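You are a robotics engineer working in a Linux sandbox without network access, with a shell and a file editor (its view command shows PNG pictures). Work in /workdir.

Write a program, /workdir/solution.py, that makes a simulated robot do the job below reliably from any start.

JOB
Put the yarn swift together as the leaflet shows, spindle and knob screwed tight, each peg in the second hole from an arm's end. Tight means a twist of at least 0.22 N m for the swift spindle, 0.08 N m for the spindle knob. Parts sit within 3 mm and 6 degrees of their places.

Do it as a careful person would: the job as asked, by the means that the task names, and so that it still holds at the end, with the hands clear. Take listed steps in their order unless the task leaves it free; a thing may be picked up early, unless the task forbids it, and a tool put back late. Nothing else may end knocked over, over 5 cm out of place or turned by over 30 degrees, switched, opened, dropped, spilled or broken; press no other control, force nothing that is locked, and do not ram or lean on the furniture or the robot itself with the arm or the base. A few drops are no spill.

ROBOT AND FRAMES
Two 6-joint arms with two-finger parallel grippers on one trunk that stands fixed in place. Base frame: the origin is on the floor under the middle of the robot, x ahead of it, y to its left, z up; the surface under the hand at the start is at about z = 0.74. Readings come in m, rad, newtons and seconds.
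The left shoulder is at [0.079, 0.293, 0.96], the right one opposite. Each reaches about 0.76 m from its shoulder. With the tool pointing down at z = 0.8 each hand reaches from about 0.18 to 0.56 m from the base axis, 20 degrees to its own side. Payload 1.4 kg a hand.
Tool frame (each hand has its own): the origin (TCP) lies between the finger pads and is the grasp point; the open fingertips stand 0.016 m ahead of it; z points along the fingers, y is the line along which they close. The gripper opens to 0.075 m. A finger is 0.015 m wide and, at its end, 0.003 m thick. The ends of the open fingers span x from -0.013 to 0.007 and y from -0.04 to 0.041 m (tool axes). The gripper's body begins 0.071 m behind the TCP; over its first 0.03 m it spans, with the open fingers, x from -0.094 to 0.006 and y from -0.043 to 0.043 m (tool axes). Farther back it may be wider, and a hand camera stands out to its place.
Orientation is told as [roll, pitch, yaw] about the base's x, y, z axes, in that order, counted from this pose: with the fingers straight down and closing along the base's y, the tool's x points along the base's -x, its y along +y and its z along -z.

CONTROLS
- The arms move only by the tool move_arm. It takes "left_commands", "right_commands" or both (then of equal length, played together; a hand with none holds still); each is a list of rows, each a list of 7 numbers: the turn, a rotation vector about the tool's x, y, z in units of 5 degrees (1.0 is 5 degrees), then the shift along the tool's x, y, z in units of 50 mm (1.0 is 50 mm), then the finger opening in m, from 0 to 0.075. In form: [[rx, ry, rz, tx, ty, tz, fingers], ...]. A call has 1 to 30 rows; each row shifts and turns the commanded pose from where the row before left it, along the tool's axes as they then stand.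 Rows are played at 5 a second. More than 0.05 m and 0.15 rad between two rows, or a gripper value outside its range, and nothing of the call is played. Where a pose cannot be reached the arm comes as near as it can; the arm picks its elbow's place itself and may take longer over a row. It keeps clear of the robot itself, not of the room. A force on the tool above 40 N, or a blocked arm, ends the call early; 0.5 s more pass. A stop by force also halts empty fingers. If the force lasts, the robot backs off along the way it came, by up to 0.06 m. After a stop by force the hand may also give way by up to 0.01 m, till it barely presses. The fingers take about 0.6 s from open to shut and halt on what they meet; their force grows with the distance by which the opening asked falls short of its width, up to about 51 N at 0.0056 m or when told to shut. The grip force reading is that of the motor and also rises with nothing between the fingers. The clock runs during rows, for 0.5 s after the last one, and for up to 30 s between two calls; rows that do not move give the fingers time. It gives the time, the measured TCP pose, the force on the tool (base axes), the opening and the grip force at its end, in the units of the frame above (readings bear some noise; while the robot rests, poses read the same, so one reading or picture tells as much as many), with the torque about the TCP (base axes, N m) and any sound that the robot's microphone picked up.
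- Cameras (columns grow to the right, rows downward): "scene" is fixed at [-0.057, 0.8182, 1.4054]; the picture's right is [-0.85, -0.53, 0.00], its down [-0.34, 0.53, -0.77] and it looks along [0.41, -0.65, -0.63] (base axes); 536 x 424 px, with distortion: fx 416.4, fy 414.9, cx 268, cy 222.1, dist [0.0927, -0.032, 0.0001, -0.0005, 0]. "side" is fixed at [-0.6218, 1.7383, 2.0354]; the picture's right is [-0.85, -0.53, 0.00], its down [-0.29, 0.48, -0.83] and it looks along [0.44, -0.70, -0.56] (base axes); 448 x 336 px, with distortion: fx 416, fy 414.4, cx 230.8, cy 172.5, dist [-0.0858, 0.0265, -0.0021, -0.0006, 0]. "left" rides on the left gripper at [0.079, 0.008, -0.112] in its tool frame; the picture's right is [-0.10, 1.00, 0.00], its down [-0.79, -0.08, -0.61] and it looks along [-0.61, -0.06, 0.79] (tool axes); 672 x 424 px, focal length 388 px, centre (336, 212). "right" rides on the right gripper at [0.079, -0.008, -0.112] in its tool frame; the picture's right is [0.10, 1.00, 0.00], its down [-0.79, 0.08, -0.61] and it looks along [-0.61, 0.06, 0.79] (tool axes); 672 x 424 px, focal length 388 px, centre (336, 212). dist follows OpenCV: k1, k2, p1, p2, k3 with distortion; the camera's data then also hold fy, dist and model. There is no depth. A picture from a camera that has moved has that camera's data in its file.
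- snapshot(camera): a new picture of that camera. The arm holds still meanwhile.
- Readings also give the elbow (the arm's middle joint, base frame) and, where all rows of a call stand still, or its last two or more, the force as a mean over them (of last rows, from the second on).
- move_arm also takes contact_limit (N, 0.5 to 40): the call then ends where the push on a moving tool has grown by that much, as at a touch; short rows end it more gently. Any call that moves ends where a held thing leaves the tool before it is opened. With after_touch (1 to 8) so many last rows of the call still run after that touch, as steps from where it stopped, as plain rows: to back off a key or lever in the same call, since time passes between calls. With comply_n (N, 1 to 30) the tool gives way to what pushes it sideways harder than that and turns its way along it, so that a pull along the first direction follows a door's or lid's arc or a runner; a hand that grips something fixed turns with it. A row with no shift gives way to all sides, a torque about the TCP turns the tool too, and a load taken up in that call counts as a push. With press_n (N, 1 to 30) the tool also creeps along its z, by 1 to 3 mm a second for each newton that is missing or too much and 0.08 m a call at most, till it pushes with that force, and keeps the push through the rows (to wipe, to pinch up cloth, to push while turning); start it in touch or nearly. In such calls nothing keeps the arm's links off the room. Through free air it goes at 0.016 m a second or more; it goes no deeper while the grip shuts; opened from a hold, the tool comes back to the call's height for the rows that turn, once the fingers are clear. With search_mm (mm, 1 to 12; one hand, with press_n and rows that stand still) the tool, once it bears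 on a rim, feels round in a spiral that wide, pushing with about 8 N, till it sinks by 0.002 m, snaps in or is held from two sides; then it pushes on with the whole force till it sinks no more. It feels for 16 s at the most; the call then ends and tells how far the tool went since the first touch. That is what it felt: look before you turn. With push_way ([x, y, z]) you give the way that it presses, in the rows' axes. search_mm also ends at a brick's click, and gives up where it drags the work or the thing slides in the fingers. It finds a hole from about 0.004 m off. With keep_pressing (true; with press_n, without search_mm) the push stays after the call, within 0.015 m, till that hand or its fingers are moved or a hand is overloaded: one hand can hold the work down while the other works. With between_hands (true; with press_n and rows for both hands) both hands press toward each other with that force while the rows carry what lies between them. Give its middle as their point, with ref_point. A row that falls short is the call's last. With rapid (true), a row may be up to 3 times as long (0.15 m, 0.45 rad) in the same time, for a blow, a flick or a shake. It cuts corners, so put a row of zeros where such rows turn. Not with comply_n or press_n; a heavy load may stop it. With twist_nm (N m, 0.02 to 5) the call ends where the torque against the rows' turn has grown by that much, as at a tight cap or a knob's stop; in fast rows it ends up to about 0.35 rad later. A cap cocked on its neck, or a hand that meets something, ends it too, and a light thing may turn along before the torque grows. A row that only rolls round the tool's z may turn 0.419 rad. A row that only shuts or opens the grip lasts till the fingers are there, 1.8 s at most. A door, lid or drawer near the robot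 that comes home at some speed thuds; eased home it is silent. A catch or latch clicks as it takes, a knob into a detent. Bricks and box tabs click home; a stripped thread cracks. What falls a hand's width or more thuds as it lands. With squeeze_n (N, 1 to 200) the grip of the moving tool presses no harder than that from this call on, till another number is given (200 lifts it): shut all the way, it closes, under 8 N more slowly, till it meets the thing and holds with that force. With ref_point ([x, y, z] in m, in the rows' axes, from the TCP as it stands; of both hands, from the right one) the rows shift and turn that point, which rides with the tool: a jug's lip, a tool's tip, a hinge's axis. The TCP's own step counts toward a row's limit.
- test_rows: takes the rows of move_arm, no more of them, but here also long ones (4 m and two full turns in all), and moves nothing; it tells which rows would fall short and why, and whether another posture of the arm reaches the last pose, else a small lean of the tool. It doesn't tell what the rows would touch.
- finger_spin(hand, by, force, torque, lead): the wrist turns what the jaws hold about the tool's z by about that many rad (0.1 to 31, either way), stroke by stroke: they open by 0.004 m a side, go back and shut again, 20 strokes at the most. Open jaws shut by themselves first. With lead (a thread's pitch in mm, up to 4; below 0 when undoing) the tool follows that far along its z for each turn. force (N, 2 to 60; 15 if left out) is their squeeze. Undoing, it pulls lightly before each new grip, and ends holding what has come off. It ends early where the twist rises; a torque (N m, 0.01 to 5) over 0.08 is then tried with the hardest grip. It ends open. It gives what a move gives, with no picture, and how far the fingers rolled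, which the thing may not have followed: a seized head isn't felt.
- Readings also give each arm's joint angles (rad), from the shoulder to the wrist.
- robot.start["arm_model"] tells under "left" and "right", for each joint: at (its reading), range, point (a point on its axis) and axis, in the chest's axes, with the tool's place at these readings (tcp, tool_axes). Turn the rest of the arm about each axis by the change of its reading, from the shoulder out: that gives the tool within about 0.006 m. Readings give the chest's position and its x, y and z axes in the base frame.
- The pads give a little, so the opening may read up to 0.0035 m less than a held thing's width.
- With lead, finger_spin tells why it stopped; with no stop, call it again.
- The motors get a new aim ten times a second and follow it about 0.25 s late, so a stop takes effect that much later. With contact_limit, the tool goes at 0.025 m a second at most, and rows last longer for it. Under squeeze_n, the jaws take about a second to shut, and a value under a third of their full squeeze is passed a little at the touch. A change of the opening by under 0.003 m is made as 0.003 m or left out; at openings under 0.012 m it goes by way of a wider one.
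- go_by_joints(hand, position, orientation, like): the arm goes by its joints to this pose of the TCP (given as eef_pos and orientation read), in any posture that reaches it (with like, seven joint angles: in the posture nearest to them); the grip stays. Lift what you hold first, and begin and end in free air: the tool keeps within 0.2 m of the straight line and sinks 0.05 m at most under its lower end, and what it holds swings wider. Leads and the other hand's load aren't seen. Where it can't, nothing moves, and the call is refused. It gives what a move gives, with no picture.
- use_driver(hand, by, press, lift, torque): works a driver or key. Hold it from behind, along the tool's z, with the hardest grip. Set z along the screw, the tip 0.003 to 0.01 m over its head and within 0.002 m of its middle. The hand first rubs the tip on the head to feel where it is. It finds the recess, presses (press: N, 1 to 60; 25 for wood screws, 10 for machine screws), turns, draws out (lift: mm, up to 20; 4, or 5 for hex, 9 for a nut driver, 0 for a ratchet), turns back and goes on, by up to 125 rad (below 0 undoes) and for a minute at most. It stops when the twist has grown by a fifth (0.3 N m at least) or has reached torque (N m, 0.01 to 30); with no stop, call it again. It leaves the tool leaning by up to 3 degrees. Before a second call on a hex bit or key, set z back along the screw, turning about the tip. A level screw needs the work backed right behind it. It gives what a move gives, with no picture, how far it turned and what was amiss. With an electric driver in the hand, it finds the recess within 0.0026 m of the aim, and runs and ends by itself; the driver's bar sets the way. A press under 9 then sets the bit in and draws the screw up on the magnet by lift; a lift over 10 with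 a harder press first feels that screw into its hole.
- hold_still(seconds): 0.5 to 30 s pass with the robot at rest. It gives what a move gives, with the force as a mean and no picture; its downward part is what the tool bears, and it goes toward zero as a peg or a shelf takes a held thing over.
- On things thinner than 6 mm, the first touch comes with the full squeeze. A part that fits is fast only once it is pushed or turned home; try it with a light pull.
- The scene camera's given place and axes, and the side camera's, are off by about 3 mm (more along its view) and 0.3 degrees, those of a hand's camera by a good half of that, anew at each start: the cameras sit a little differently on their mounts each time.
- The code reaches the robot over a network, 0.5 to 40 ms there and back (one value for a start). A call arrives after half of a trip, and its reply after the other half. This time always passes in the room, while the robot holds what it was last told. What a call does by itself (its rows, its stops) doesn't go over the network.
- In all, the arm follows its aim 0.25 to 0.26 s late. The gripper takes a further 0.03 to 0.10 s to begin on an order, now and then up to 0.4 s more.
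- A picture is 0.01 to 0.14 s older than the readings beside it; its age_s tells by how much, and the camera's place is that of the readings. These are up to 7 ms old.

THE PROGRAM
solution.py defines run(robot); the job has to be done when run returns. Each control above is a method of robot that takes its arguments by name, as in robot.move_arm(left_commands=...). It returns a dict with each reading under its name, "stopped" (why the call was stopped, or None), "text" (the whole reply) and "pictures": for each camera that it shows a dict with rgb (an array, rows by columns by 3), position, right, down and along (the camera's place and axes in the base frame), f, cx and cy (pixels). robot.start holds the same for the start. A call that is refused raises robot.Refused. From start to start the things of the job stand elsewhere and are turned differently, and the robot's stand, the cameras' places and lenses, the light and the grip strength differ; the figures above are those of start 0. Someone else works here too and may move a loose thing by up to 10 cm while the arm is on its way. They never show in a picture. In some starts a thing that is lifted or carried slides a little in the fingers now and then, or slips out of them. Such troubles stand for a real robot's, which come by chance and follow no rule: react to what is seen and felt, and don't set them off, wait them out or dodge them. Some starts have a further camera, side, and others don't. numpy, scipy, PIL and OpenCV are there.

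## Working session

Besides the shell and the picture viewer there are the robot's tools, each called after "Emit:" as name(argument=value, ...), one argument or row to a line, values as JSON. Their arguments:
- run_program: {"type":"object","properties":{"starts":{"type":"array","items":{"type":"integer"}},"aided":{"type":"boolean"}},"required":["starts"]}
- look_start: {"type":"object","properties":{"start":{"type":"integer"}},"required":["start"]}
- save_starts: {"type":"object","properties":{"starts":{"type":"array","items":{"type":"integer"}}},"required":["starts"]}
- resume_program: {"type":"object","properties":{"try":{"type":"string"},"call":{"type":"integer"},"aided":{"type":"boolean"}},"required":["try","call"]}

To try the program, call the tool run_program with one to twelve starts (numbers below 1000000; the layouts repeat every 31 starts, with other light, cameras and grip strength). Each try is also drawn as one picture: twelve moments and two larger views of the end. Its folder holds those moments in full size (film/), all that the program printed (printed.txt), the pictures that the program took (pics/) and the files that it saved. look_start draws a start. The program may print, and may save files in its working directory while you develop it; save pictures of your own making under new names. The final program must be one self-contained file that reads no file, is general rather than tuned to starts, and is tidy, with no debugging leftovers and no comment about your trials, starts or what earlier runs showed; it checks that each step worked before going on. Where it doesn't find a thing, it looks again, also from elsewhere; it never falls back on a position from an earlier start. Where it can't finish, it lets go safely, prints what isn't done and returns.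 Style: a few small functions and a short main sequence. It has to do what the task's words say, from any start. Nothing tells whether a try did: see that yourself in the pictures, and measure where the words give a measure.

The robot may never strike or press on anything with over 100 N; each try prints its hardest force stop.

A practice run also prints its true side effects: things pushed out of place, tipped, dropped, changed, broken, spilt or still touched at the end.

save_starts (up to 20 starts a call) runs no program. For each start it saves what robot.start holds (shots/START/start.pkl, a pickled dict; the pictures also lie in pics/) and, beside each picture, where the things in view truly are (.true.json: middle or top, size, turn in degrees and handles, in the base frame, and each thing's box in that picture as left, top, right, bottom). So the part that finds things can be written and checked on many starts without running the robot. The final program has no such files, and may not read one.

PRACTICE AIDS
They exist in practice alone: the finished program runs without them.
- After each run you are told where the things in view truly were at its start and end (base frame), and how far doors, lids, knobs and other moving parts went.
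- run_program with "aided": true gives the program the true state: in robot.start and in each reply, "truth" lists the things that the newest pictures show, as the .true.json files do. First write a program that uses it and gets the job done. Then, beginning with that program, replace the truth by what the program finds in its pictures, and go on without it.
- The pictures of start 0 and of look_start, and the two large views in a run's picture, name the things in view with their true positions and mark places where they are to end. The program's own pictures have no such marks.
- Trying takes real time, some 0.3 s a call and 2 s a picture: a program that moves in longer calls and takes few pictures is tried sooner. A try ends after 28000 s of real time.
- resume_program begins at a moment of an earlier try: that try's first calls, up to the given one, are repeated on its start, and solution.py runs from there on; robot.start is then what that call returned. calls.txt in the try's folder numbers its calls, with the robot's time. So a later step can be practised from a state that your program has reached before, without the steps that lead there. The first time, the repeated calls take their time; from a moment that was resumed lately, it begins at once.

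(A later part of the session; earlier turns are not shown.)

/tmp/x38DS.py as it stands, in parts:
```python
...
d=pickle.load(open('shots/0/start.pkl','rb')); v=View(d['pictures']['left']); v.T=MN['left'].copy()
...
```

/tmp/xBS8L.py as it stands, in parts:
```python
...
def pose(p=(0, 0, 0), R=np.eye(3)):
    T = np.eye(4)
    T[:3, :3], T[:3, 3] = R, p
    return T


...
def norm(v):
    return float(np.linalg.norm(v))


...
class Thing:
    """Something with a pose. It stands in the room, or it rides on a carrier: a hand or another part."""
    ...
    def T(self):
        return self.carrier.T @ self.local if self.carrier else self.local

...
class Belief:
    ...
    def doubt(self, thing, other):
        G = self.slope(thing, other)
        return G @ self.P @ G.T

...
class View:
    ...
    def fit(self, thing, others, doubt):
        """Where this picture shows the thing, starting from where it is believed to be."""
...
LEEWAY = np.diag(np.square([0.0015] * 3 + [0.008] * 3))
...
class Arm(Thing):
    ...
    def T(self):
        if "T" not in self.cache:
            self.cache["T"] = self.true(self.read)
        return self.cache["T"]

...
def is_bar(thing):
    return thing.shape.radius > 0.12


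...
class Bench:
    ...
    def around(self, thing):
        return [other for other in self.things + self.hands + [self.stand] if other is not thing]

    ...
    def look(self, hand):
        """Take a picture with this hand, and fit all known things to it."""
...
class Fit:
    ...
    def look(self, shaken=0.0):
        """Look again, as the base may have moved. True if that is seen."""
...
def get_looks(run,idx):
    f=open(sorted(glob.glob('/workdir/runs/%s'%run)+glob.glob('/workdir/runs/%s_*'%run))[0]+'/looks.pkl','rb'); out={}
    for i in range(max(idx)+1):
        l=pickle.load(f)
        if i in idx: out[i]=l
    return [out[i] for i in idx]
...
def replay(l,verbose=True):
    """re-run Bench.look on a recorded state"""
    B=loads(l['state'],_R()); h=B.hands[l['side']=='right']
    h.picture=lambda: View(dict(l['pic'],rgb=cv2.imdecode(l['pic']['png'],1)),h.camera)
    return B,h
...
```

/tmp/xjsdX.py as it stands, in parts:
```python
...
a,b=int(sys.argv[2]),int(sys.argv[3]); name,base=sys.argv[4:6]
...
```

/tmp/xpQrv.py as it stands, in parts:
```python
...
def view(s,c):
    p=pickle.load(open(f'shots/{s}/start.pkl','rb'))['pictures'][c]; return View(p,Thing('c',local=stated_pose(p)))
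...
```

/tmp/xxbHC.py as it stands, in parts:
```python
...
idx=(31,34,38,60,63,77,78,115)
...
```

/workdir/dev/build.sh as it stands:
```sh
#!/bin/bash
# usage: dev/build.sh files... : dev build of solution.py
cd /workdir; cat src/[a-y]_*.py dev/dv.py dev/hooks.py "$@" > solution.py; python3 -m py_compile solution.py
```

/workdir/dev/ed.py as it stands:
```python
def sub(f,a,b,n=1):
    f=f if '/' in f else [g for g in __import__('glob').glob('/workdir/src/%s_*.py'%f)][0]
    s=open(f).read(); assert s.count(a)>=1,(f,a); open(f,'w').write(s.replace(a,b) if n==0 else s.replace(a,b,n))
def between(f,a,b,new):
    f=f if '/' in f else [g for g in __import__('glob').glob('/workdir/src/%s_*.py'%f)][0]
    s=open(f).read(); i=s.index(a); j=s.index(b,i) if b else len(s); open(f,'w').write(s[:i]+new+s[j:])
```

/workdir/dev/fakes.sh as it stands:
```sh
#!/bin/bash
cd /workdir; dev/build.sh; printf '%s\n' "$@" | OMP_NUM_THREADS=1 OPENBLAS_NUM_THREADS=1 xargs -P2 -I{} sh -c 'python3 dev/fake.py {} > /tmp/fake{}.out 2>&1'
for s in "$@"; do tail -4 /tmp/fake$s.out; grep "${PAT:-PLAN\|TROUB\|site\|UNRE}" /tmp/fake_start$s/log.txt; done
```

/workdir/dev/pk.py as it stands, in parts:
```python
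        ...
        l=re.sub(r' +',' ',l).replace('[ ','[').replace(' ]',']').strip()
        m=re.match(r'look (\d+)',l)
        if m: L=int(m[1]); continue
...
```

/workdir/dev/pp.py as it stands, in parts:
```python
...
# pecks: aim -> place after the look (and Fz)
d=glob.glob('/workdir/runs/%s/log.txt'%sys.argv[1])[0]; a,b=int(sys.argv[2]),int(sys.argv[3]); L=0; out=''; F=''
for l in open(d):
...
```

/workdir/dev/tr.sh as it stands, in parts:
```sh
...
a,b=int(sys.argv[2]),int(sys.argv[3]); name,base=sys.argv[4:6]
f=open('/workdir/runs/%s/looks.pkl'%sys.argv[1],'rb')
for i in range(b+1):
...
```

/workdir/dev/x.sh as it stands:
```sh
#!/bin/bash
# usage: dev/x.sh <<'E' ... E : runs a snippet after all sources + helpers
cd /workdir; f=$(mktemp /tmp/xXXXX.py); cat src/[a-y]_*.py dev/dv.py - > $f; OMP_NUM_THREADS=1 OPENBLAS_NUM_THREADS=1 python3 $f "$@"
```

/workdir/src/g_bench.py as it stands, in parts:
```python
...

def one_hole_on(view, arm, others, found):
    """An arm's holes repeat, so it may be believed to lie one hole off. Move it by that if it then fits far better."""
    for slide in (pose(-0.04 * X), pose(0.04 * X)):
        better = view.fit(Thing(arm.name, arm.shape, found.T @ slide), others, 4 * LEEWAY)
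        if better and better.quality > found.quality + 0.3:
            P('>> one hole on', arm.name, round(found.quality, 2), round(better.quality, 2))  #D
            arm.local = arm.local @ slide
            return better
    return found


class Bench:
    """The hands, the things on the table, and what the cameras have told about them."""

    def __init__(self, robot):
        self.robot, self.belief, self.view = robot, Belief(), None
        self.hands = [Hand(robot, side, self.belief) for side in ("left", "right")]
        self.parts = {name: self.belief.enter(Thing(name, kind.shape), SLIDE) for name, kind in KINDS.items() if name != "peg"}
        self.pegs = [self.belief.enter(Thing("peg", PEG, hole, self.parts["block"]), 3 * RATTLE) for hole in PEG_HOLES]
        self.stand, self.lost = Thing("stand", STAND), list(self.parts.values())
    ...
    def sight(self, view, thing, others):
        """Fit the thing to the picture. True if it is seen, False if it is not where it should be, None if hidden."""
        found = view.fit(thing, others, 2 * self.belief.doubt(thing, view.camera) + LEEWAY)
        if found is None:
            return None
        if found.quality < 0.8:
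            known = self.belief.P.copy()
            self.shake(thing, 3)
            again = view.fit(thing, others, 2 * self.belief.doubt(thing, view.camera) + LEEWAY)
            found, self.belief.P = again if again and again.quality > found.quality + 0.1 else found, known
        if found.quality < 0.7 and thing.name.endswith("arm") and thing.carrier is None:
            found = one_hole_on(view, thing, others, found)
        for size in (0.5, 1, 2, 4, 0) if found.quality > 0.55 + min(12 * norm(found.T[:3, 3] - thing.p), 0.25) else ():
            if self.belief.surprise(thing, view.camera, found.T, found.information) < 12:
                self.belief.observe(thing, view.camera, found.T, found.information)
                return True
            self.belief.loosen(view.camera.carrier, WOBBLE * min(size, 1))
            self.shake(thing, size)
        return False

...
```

View /workdir/m.png

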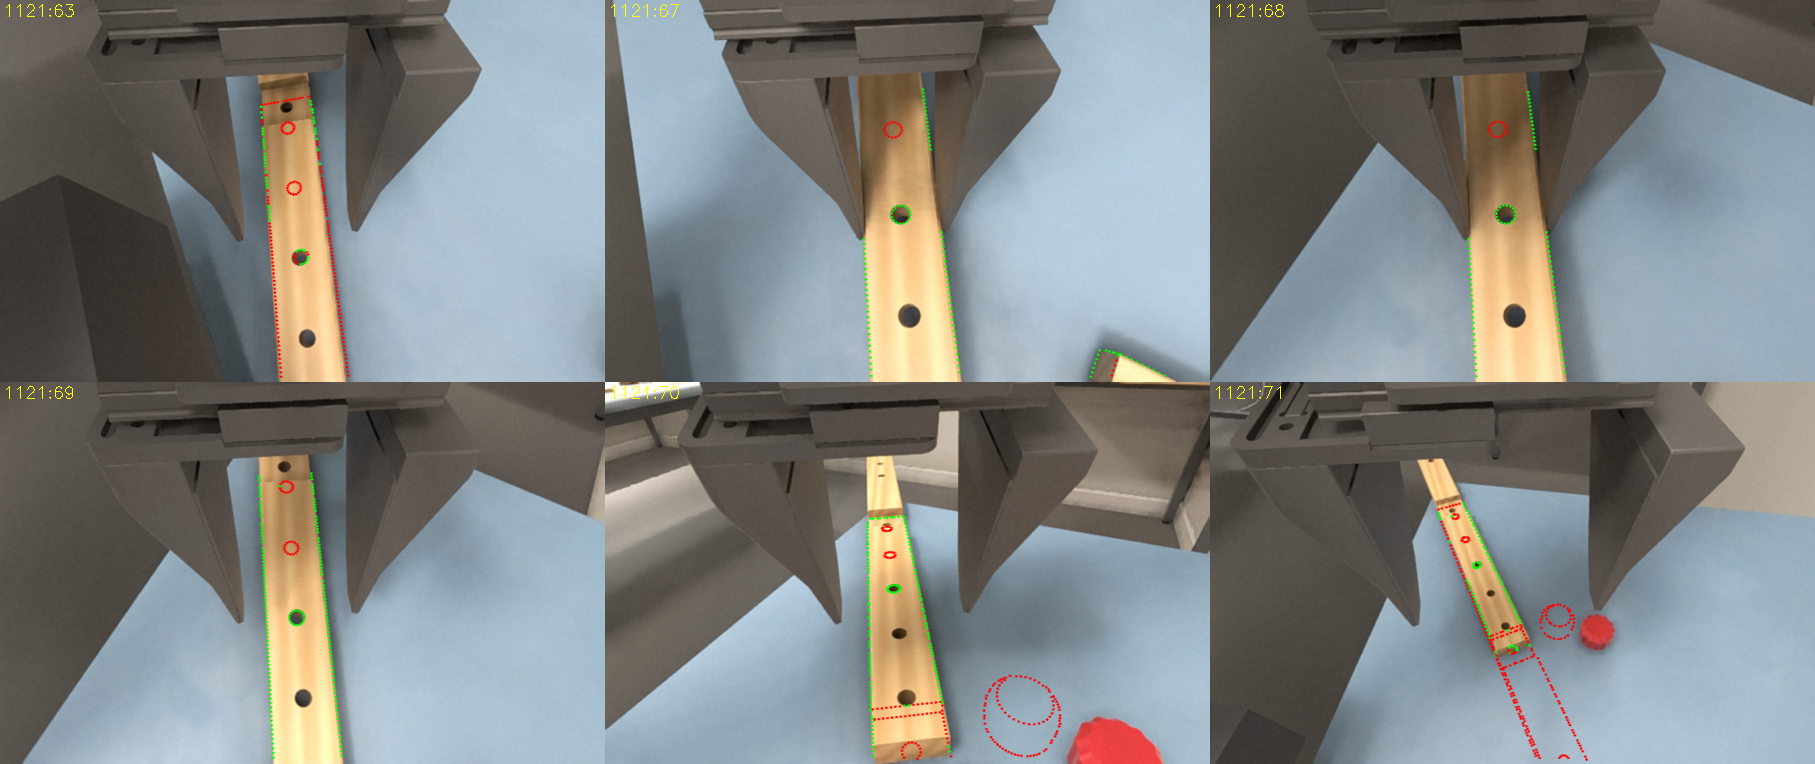

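```bash
cd /workdir && sed -n 1,58p runs/050_start1121/log.txt | grep -v "^   #" | cut -c1-180; grep -n "Larm" runs/050_start1121/log.txt | head -30 | awk -F'look' '{print $2}' | sed 's/\([0-9]*\) .*\(Larm[^ ]*\).*/\1 \2/' | tr '\n' ';'; sed -n 1,222p src/e_vision.py
```

```text
      cand leaflet False 0.95 59 [0.602, 0.283, 0.739] [-0. -0.]
   found leaflet [0.602, 0.283, 0.74] 
      cand block False 0.82 98 [0.405, -0.05, 0.754] [-0.1 -0.1]
      cand block False 0.83 95 [0.405, -0.049, 0.754] [0.1 0. ]
   found block [0.404, -0.05, 0.755] 
      cand lower arm False 0.93 147 [0.236, 0.03, 0.746] [-0.1  0. ]
   found lower arm [0.235, 0.03, 0.748] 
      cand lower foot False 0.99 76 [0.385, 0.477, 0.75] [-0.1  0. ]
      cand lower foot False 0.96 81 [0.507, 0.372, 0.751] [ 0.1 -0. ]
   found lower foot [0.384, 0.476, 0.752] 
      cand upper foot False 0.96 81 [0.507, 0.372, 0.751] [ 0.1 -0. ]
   found upper foot [0.506, 0.371, 0.752] 
 look 0 left Lfoot(1,2,-1|0.5) Ufoot block(-1,-1,1|0.1)
      cand knob False 0.94 42 [0.422, 0.096, 0.751] [-0. -0.]
   found knob [0.422, 0.096, 0.751] 
      cand ring False 0.95 23 [0.303, 0.178, 0.745] [0. 0.]
   found ring [0.303, 0.178, 0.745] 
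      cand spindle False 0.88 64 [0.441, 0.036, 0.796] [-0.1 -0.1]
   found spindle [0.441, 0.036, 0.795] 
 look 1 right block peg(0,-0,1|0.6) peg(0,-1,1|0.4) peg. peg. Larm.
 look 2 right Larm(4,-9,7|0.4) spindle(3,-3,4|0.7) knob(0,-0,-1|0.5) Ufoot(-1,1,-5|0.7)
      cand block False 0.95 225 [0.41, -0.051, 0.756] [0.2 0. ]
      cand block False 0.92 223 [0.41, -0.051, 0.756] [-0.1 -0. ]
   found block [0.41, -0.05, 0.755] 
>> turn block [np.int64(3), np.int64(0)]
 look 3 right Larm(-2,-1,-0|0.2) block peg peg peg Ufoot ring(-0,1,0|0.3) knob
      cand upper arm False 0.72 96 [0.244, 0.529, 0.748] [-0.2  0.1]
      cand upper arm False 0.73 73 [0.17, 0.299, 0.749] [0.  0.1]
   found upper arm [0.17, 0.301, 0.748] 
      cand spindle False 0.83 86 [0.446, 0.033, 0.795] [-0.1  0. ]
      cand spindle False 0.8 87 [0.446, 0.033, 0.795] [-0.1  0. ]
   found spindle [0.446, 0.033, 0.795] 
>> turn block [np.int64(2), np.int64(0)]
 look 4 left Lfoot Ufoot
>> twins lower foot [(np.float64(0.74), 304), (np.float64(1.0), 266)]
 look 5 left block(-3,-3,2|0.5) Larm(1,-1,0|0.3) Uarm. peg peg peg spindle(-0,-0,0|1.3) peg.
>> twins lower arm [(np.float64(0.83), 225), (np.float64(1.0), 196)]
    truth lower foot [0.519, 0.373, 0.752] y-69 est y-68 est-true [-9.  -2.3 -0.2]
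    truth upper foot [0.396, 0.479, 0.752] y-94 est y87 est-true [-9. -3. -0.]
    truth ring [0.313, 0.179, 0.745] y-167 est y-0 est-true [-6.6 -3.   0.2]
    truth lower arm [0.242, 0.496, 0.748] y71 est y72 est-true [ -71.1 -196.1    0. ]
    truth upper arm [0.244, 0.031, 0.748] y-94 est y86 est-true [-5.7 -3.3  0.2]
    truth peg [0.392, -0.071, 0.805] y-72 est y-72 est-true [-4.2 -3.1  0.1]
    truth peg [0.445, -0.054, 0.805] y-72 est y-72 est-true [-3.9 -2.5  0.4]
    truth peg [0.409, -0.124, 0.805] y-72 est y-72 est-true [-4.  -2.1  0.2]
    truth peg [0.462, -0.107, 0.805] y-72 est y-72 est-true [-3.7 -1.8  0.4]
    truth spindle [0.45, 0.035, 0.795] y-176 est y0 est-true [-4.4 -1.6  0.1]
    truth knob [0.432, 0.096, 0.751] y49 est y-1 est-true [-6.  -2.6  0.5]
    truth block [0.414, -0.049, 0.755] y-72 est y-72 est-true [-4.2 -2.  -0.1]
== checkpoint survey call 13 t 44
>> site 2.6 1432 [0.42 0.18] 45
 Larm.; Larm(4,-9,7|0.4); Larm(-2,-1,-0|0.2); Larm(1,-1,0|0.3); Larm; Larm; Larm; Larm; Larm; Larm!; Larm; Larm; Larm!; Larm!; Larm!; Larm; Larm!; Larm; Larm!; Larm.; Larm(0,1,-1|0.1); Larm; Larm(-0,-0,0|1.0); Larm; Larm(0,-2,1|0.8); Larm!; Larm!; Larm(-2,-0,0|0.3); Larm; Larm;
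# ---------------------------------------------------------------- pictures

BLUE, WOOD, BROWN, RED, WHITE = range(5)
STEP = 0.004
PLAN = np.dstack(np.meshgrid(np.arange(0.1, 0.86, STEP), np.arange(-0.5, 0.86, STEP), indexing="ij"))


def sample(image, pixels):
    pixels = np.asarray(pixels, np.float32)
    flat = pixels.reshape(-1, 2)
    flat = np.resize(flat, (len(flat) // 1000 + 1, 1000, 2))
    values = cv2.remap(image, flat, None, cv2.INTER_LINEAR, borderMode=cv2.BORDER_REPLICATE)
    return values.reshape((-1,) + image.shape[2:])[:pixels[..., 0].size].reshape(pixels.shape[:-1] + image.shape[2:])


def warmth(rgb):
    """Above zero for wood, below it for the blue table."""
    return (rgb[..., 0] - rgb[..., 2]) / (rgb[..., 0] + rgb[..., 2] + 12)


def ramp(values, low, high):
    return np.clip((values - low) / (high - low), 0, 1).astype(np.float32)


def stated_pose(picture):
    axes = np.column_stack([picture[k] for k in ("right", "down", "along")])
    return pose(picture["position"], Rotation.from_matrix(axes).as_matrix())


class View:
    """A picture, freed of distortion, with its camera (x right, y down, z along)."""

    def __init__(self, picture, camera):
        self.camera = camera
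        self.f = np.array([picture["f"], picture.get("fy", picture["f"])])
        self.centre = np.array([picture["cx"], picture["cy"]]) - 0.5
        rgb = np.asarray(picture["rgb"], np.float32)
        if "dist" in picture:
            K = np.array([[self.f[0], 0, self.centre[0]], [0, self.f[1], self.centre[1]], [0, 0, 1]])
            rgb = cv2.undistort(rgb, K, np.asarray(picture["dist"], float))
        self.rgb = cv2.GaussianBlur(rgb, (0, 0), 0.7)
        self.soft = cv2.GaussianBlur(rgb, (0, 0), 1.6)
        self.size = np.array(rgb.shape[1::-1])

    def project(self, points):
        local = apply(inv(self.camera.T), points)
        return local[..., :2] / np.maximum(local[..., 2:], 1e-3) * self.f + self.centre

    def shows(self, pixels, rim=4):
        return ((pixels > rim) & (pixels < self.size - 1 - rim)).all(-1)

    def colours(self):
        """How much each pixel looks like table, light wood, dark wood, red and white, judged against the table's blue."""
        logs, blue = np.log(self.rgb + 4), warmth(self.rgb) < -0.08
        r, g, b = np.moveaxis(logs - (np.median(logs[blue], 0) if blue.any() else 5), 2, 0)
        warm, red = ramp(r - b, 0.4, 0.6), ramp(r - g, 0.7, 0.95)
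        table = ramp(r - b, 0.18, 0.08) * ramp(g, -0.9, -0.6)
        light, dark = warm * (1 - red) * ramp(g, -0.6, -0.3), warm * (1 - red) * ramp(g, -0.15, -0.4)
        white = ramp(r - b, 0.08, 0.16) * (1 - warm) * ramp(r, 0.1, 0.25)
        return np.dstack([table, light, dark, red, white])

    def from_above(self, image, z):
        """The image laid on the level plane at that height, cell by cell."""
        pixels = self.project(np.dstack([PLAN, np.full(PLAN.shape[:2], z)]))
        return sample(image, pixels) * self.shows(pixels)

    def hidden(self, points, thing, margin):
        """Which of the points lie behind the thing, grown by a margin."""
        back = inv(thing.T)
        eye = apply(back, self.camera.p)
        rays = apply(back, points) - eye
        behind = np.zeros(len(points), bool)
        near = np.flatnonzero(np.linalg.norm(np.cross(unit(rays), eye), axis=1) < thing.shape.radius + 0.003)
        for planes, _ in thing.shape.hulls if len(near) else []:
            rate = rays[near] @ planes[:, :3].T
            cut = (margin - planes[:, :3] @ eye - planes[:, 3]) / np.where(np.abs(rate) < 1e-12, 1e-12, rate)
            enter, leave = np.where(rate < 0, cut, 0).max(1), np.where(rate >= 0, cut, 1).min(1)
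            behind[near] |= (enter > 0) & (enter < np.minimum(leave, 1 - (8 * margin + 0.001 if margin > 0 else 0)))
        return behind

    def edges(self, thing, others, spacing=4.0):
        """The edges of the thing that this picture should show: their rows, outward normals, and which are outline."""
        rows, T = thing.shape.edges, thing.T
        sight = unit(apply(inv(T), self.camera.p) - rows[:, :3])
        facing = np.c_[(sight * rows[:, 6:9]).sum(1), (sight * rows[:, 9:12]).sum(1)]
        hole = rows[:, 12] == HOLE
        outline = ((facing[:, 0] > 0) != (facing[:, 1] > 0)) & ~hole
        keep = outline | ((rows[:, 12] == SHARP) & (facing.min(1) > 0.1)) | (hole & (facing[:, 0] > 0.3))
        rows, outline, hole, sight = rows[keep], outline[keep], hole[keep], sight[keep]
        corner = rows[:, 6:9] + rows[:, 9:12]
        rim = unit(np.cross(sight, rows[:, 3:6]))
        rim = np.where(outline[:, None], rim * np.sign((rim * corner).sum(1, keepdims=True)), unit(corner))
        corners = apply(T, rows[:, :3])
        rows[:, :3] += rows[:, 14:15] * (rim - corner)
        points = apply(T, rows[:, :3])
        pixels = self.project(points)
        along = self.project(points + rows[:, 3:6] @ T[:3, :3].T * rows[:, 13:14]) - pixels
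        normals = unit(along) @ [[0, 1], [-1, 0]]
        outward = np.where(hole[:, None], rows[:, 9:12], corner) @ T[:3, :3].T
        normals *= np.where(((self.project(points + outward * 1e-3) - pixels) * normals).sum(1) < 0, -1, 1)[:, None]
        shown = self.shows(pixels)
        run = np.cumsum(np.linalg.norm(along, axis=1) * shown * np.where(hole, 2, 1)) // spacing
        keep = np.flatnonzero(shown & (np.diff(run, prepend=-1) > 0))
        for other in [thing] + others:
            if len(keep):
                keep = keep[~self.hidden(corners[keep], other, -0.0003 if other is thing else other.shape.margin)]
        return rows[keep], normals[keep], outline[keep]

    def probe(self, pixels, normals, outline, holes, reach):
        """How far along its normal each model edge is from the likeliest edge in the picture, and how strong that is."""
        steps = np.arange(-reach - 3, reach + 4)
        line = pixels[:, None] + normals[:, None] * steps[:, None]
        side = (normals @ [[0, 1], [-1, 0]])[:, None] * np.where(holes, 0.5, 1.3)[:, None, None]
        rgb = sum(sample(self.rgb, line + side * k) for k in (-1, 0, 1)) / 3
        slope = (rgb[:, 4:-2] - rgb[:, 2:-4]) / 2
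        to_table = np.clip((warmth(rgb[:, :-6]) - warmth(rgb[:, 6:])) / 0.2, 0, 1)
        strength = np.sqrt((slope ** 2).mean(2))
        bluer = np.maximum(slope[..., 2] - slope[..., 0], 0)
        strength = np.where(outline[:, None], 0.5 * strength + to_table * bluer, strength)
        strength = np.where(holes[:, None], np.maximum(slope[..., :2].mean(2), 0), strength)
        middle = strength[:, 1:-1]
        peaks = np.where((middle >= strength[:, :-2]) & (middle > strength[:, 2:]), middle, 0)
        best = (np.minimum(peaks, 40) * np.exp(-1.2 * (steps[4:-4] / reach) ** 2)).argmax(1)
        i = np.arange(len(best))
        low, top, high = strength[i, best], strength[i, best + 1], strength[i, best + 2]
        offset = steps[4:-4][best] + np.clip(0.5 * (high - low) / np.maximum(2 * top - low - high, 1e-6), -0.5, 0.5)
        return offset, np.clip((peaks[i, best] * np.sqrt(100 / np.clip(rgb.mean((1, 2)), 30, 100)) - 2) / 8, 0, 1)

    def flow(self, thing, rows):
        """The pixels of these edge points, and how they move as the thing shifts and turns."""
        points = apply(thing.T, rows[:, :3])
        pixels = self.project(points)
        shift = np.stack([(self.project(points + axis * 1e-5) - pixels) / 1e-5 for axis in np.eye(3)], 2)
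        return pixels, np.concatenate([shift, np.cross((points - thing.p)[:, None], shift)], 2)

    def search(self, thing, edges, doubt):
        """The step, within the doubt, that lays the thing's edges best on those of the picture."""
        rows, normals, outline = edges
        pixels, flow = self.flow(thing, rows)
        root = np.linalg.cholesky(doubt + 1e-12 * np.eye(6))
        J = np.einsum("pi,pik->pk", normals, flow) @ root
        worth = np.sqrt(np.einsum("pi,ij,pj->p", J, np.linalg.inv(J.T @ J + 50 * np.eye(6)), J))
        picked = np.searchsorted(np.cumsum(worth) / worth.sum(), (np.arange(120) + 0.5) / 120)
        pixels, flow, normals, outline, holes = (part[picked] for part in (pixels, flow, normals, outline, rows[:, 12] == HOLE))
        _, sizes, ways = np.linalg.svd((flow @ root).reshape(-1, 6) / np.sqrt(len(picked)), full_matrices=False)
        counts = np.round(np.minimum(3 * sizes[:4] / 2.5, [14, 12, 5, 2])).astype(int)
        if counts[0] < 2:
            return np.zeros(6)
        grid = np.array(list(itertools.product(*[np.linspace(-3, 3, 2 * n + 1) if n > 1 else [0] for n in counts])))
        grid = grid[np.linalg.norm(grid, axis=1) < 3.3]
        steps = grid @ ways[:4] @ root.T
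        places = pixels + np.einsum("pik,sk->spi", flow, steps)
        inside, outside = sample(self.soft, places - 2.5 * normals), sample(self.soft, places + 2.5 * normals)
        contrast = np.where(holes, (outside - inside).mean(2), np.abs(inside - outside).mean(2))
        score = 0.6 * np.clip(contrast / 40, 0, 1) + outline * np.clip((warmth(inside) - warmth(outside)) / 0.25, 0, 1)
        return steps[(score.mean(1) - 0.01 * (grid ** 2).sum(1)).argmax()]

    def fit(self, thing, others, doubt):
        """Where this picture shows the thing, starting from where it is believed to be."""
        trial = Thing(thing.name, thing.shape, thing.T)
        edges = self.edges(trial, others)
        if len(edges[0]) < 12:
            return None
        total = self.search(trial, edges, doubt)
        range_error = np.r_[thing.p - self.camera.p, 0, 0, 0] * 0.0007 / thing.shape.radius
        model_error = MODEL_ERROR + np.outer(range_error, range_error)
        for reach in (8, 6, 4, 3, 3):
            trial.local = moved(thing.T, total[:3], total[3:])
            rows, normals, outline = self.edges(trial, others)
            if len(rows) < 12:
                return None
            pixels, flow = self.flow(trial, rows)
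            coarse = np.hypot(1, rows[:, 15:] * self.f[0] / norm(trial.p - self.camera.p) / 1.2)
            J = np.einsum("pi,pik->pk", normals / coarse, flow)
            offset, weight = self.probe(pixels, normals * coarse, outline, rows[:, 12] == HOLE, reach)
            step = np.zeros(6)
            for scale in np.array([0.6, 0.4, 0.25, 0.2]) * reach:
                w = weight / (1 + ((offset - J @ step) / scale) ** 2) ** 2 / 1.5 ** 2
                information = J.T @ (J * w[:, None])
                cap = np.linalg.inv(np.eye(6) + information @ model_error)
                pull = cap @ (J.T @ (w * offset) + information @ total)
                information = cap @ information
                step = doubt @ np.linalg.solve(np.eye(6) + information @ doubt, pull) - total
            total = total + step
        met = (np.abs(offset - J @ step) < 1.5) & (weight > 0.25)
        known = 4 * np.linalg.inv(doubt + LEEWAY)
        weakest = eigh(J[met].T @ J[met] + known, J.T @ J + known, eigvals_only=True)[0]
        share = np.average(met, weights=1 + 2 * (outline | (rows[:, 12] == HOLE)))
        return Sighting(moved(thing.T, total[:3], total[3:]), information, share, weakest, len(met))


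def tenon_shown(view, peg):
    """How much of a peg's tenon shows beyond its foot, in mm; and how much would in free air."""
    foot = apply(peg.T, -0.035 * Z)
    sight = unit(foot - view.camera.p)
    across, cos = unit(np.cross(sight, peg.T[:3, 2])), abs(sight @ peg.T[:3, 2])
    line, ends = foot + np.outer(np.arange(-24, 100) / 4000, np.cross(sight, across)), []
    for span in ((-6.5, -5), (-1.5, 1.5), (5, 6.5)):
        strip = line[:, None] + np.outer(np.linspace(*span, 7) / 1000, across)
        light = np.log(sample(view.rgb, view.project(strip))[..., 1].mean(1) + 10)
        rise = light[6:] - light[:-6]
        first = np.argmax(rise > 0.6 * rise.max())
        ends.append((first + rise[first:first + 8].argmax()) / 4)
    return ends[1] - min(ends[0], ends[2]) - 2.5 * cos, 14 * np.sqrt(1 - cos ** 2) - 4.05 * cos


class Sighting(NamedTuple):
    """A fitted pose, with the share of the edges that were met: in all, and in the least supported direction."""
    T: np.ndarray
    information: np.ndarray
    met: float
    weakest: float
    count: int

    @property
    def quality(self):
        return self.met + 0.5 * min(self.weakest, 0.6) - 0.3


MODEL_ERROR = np.diag(np.square([0.00015] * 3 + [0.001] * 3))
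LEEWAY = np.diag(np.square([0.0015] * 3 + [0.008] * 3))
```

```bash
cd /workdir && python3 - <<'E'
import glob,re,collections
import numpy as np
rows=[]
for f in sorted(glob.glob('runs/04[1-9]_*/log.txt')+glob.glob('runs/050_*/log.txt')):
    c=[];founds=[];surv=True
    for l in open(f):
        m=re.match(r'\s+cand (\w+ (?:arm|foot)) (\w+) ([\d.]+) (\d+) \[(.*?)\]',l)
        if m: c.append((float(m[3]),int(m[4]),eval(m[5]),m[2]))
        m=re.match(r'\s+found (\w+ (?:arm|foot)) \[(.*?)\]',l)
        if m and c:
            p=np.array(eval(m[2])); b=max([x for x in c if np.linalg.norm(np.array(x[2])-p)<0.02] or c); c=[]
            if surv: founds.append((b[0],b[1],p,m[1]))
            else: rows.append((b[0],b[1],-1,f[5:19],m[1]))
        m=re.match(r'\s+truth (\w+ (?:arm|foot)) \[(.*?)\]',l)
        if m and surv: founds.append(np.array(eval(m[2])))
        if 'checkpoint survey' in l:
            surv=False; tr=[x for x in founds if isinstance(x,np.ndarray)]
            for x in founds:
                if isinstance(x,tuple) and tr: rows.append((x[0],x[1],min(np.linalg.norm(t-x[2]) for t in tr),f[5:19],x[3]))
print(len(rows),np.percentile([r[0] for r in rows],[5,10,25,50]))
for r in sorted(rows):
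    if r[0]<0.84 or r[2]>0.025: print(r[0],r[1],round(r[2],3),r[3],r[4])
E
```

```text
223 [0.75  0.782 0.895 0.98 ]
0.7 118 0.006 049_start1105/ upper arm
0.71 116 0.003 042_start415/l upper arm
0.71 173 0.003 049_start1103/ upper arm
0.72 59 0.004 050_start1122/ upper foot
0.72 71 0.004 049_start1103/ upper foot
0.72 93 0.009 041_start399/l lower arm
0.72 145 0.006 050_start1112/ upper arm
0.73 73 0.208 050_start1121/ upper arm
0.74 42 0.007 049_start1102/ upper foot
0.74 141 0.004 049_start1102/ upper arm
0.74 153 0.005 041_start397/l upper arm
0.75 72 0.01 047_start1011/ upper foot
0.75 92 0.009 042_start414/l upper arm
0.75 177 0.002 041_start364/l lower arm
0.75 177 0.002 042_start364/l lower arm
0.75 283 -1 041_start378/l lower foot
0.76 90 0.006 041_start392/l upper arm
0.76 213 -1 049_start1110/ lower foot
0.77 63 0.001 042_start408/l upper foot
0.78 54 0.004 049_start1106/ upper foot
0.78 60 0.001 041_start376/l lower foot
0.78 60 0.001 042_start376/l lower foot
0.78 76 0.007 050_start1112/ upper foot
0.79 70 0.007 041_start380/l upper foot
0.79 77 0.006 049_start1106/ upper arm
0.79 96 0.003 042_start404/l lower arm
0.79 292 -1 041_start397/l lower foot
0.8 56 0.008 042_start414/l upper foot
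0.8 83 0.014 050_start1115/ upper arm
0.8 94 0.022 050_start1117/ upper foot
0.8 106 0.003 042_start405/l upper arm
0.8 133 0.002 042_start404/l upper arm
0.81 71 0.005 041_start397/l lower foot
0.81 82 0.013 050_start1119/ upper foot
0.81 90 0.011 049_start1107/ upper arm
0.81 159 0.009 050_start1113/ upper arm
0.82 58 0.005 041_start397/l upper foot
0.82 99 0.004 050_start1122/ upper arm
0.82 110 0.002 042_start408/l lower arm
0.83 65 0.007 050_start1112/ lower foot
0.83 85 0.003 050_start1118/ upper arm
0.89 123 0.04 041_start376/l upper arm
0.89 123 0.04 042_start376/l upper arm
1.0 114 0.032 050_start1117/ lower foot
```

```bash
cd /workdir && cat > /tmp/oh.py <<'E'
P=lambda *a:None
import re
run=sys.argv[1]
L=open('/workdir/runs/%s/log.txt'%run).read().split('\n'); idx=[]
for l in L:
    if 'checkpoint step7' in l: break
    m=re.match(r' look (\d+)',l)
    if m and ('arm!' in l or 'foot!' in l): idx.append(int(m[1]))
f=open('/workdir/runs/%s/looks.pkl'%run,'rb')
for i in range(max(idx,default=-1)+1):
    l=pickle.load(f)
    if i not in idx: continue
    B,h=replay(l); seen=B.look(h)
    for t in seen:
        if seen[t] is False and is_bar(t) and t.carrier is None:
            f0=B.view.fit(t,B.around(t),2*B.belief.doubt(t,B.view.camera)+LEEWAY)
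            if not f0: continue
            along=np.r_[t.T[:3,0]*0.008,0,0,0]; out=[]
            for s in np.arange(-6,7)*0.04:
                g=B.view.fit(Thing(t.name,t.shape,f0.T@pose(s*X)),B.around(t),4*LEEWAY+np.outer(along,along))
                if g and abs(s)>.01: out.append((round(g.quality,2),g.count,round(s,2)))
            out=[o for o in sorted(out,reverse=True) if o[0]>f0.quality+0.2 and o[0]>0.7]
            if out: print(run,i,t.name,round(f0.quality,2),f0.count,[tuple(map(float,o)) for o in out[:3]])
E
(for r in 050_start1121 050_start1112 050_start1113 050_start1117 050_start1119 050_start1122; do dev/x.sh $r < /tmp/oh.py; done) > /tmp/o1.txt & (for r in 049_start1100 049_start1102 049_start1105 049_start1106 049_start1110 050_start1115; do dev/x.sh $r < /tmp/oh.py; done) > /tmp/o2.txt; wait; cat /tmp/o1.txt /tmp/o2.txt
```

```text
050_start1121 7 upper foot 0.41 38 [(1.0, 39.0, -0.04)]
050_start1121 39 lower arm 0.53 60 [(1.0, 46.0, 0.2)]
050_start1121 42 lower arm 0.5 55 [(1.0, 42.0, 0.2)]
050_start1121 43 lower arm 0.5 55 [(1.0, 42.0, 0.2)]
050_start1121 44 lower arm 0.54 51 [(1.0, 39.0, 0.2)]
050_start1121 46 lower arm 0.48 53 [(1.0, 40.0, 0.2), (0.71, 42.0, 0.08)]
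050_start1121 63 lower arm 0.57 209 [(0.97, 220.0, 0.2), (0.78, 203.0, 0.24)]
050_start1121 70 lower arm 0.43 233 [(0.98, 276.0, 0.2), (0.8, 161.0, -0.08)]
050_start1121 71 lower arm 0.18 303 [(0.96, 216.0, 0.2)]
```

```bash
cd /workdir && PYTHONPATH=dev python3 - <<'E'
from ed import *
between('g','def one_hole_on(','class Bench:','''def holes_on(view, arm, others, found):
    """An arm's holes repeat, so it may be believed to lie some holes off. Move it by those if it then fits far better."""
    along = np.r_[0.006 * arm.T[:3, 0], 0, 0, 0]
    for holes in (1, -1, 5, -5, 2, -2):
        slide = pose(0.04 * holes * X)
        better = view.fit(Thing(arm.name, arm.shape, found.T @ slide), others, 4 * LEEWAY + np.outer(along, along))
        if better and better.quality > found.quality + 0.3 and (abs(holes) == 1 or better.quality > 0.9 and better.count > 35):
            P('>> holes on', holes, arm.name, round(found.quality, 2), round(better.quality, 2))  #D
            arm.local = arm.local @ slide
            return better
    return found


''')
sub('g','found = one_hole_on(','found = holes_on(')
E
grep -n "def holes_on" -A16 src/g_bench.py | tail -8; dev/x.sh <<'E'
P=print
for l in get_looks('050_start1121',[39,42,63,70]):
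    B,h=replay(l); s=B.look(h); t=B.parts['lower arm']; print(s[t],t.p)
E
grep -h "one hole on" runs/0[45]*/log.txt | head
```

```text
103-            return better
104-    return found
105-
106-
107-class Bench:
108-    """The hands, the things on the table, and what the cameras have told about them."""
109-
110-    def __init__(self, robot):
>> holes on 5 lower arm 0.53 1.0
True [0.23 0.49 0.75]
>> holes on 5 lower arm 0.5 1.0
True [0.23 0.49 0.75]
>> holes on 5 lower arm 0.57 0.97
True [0.23 0.49 0.75]
>> holes on 5 lower arm 0.43 0.98
True [0.17 0.71 0.75]
>> one hole on upper arm 0.63 1.0
```

```bash
cd /workdir && PAT='TROUB\|UNRE' dev/fakes.sh 5 9 2>&1 | cut -c1-200; dev/build.sh
```

```text
The yarn swift is together.
5 robot 556 s, cpu 16 s
The yarn swift is together.
9 robot 580 s, cpu 22 s
```

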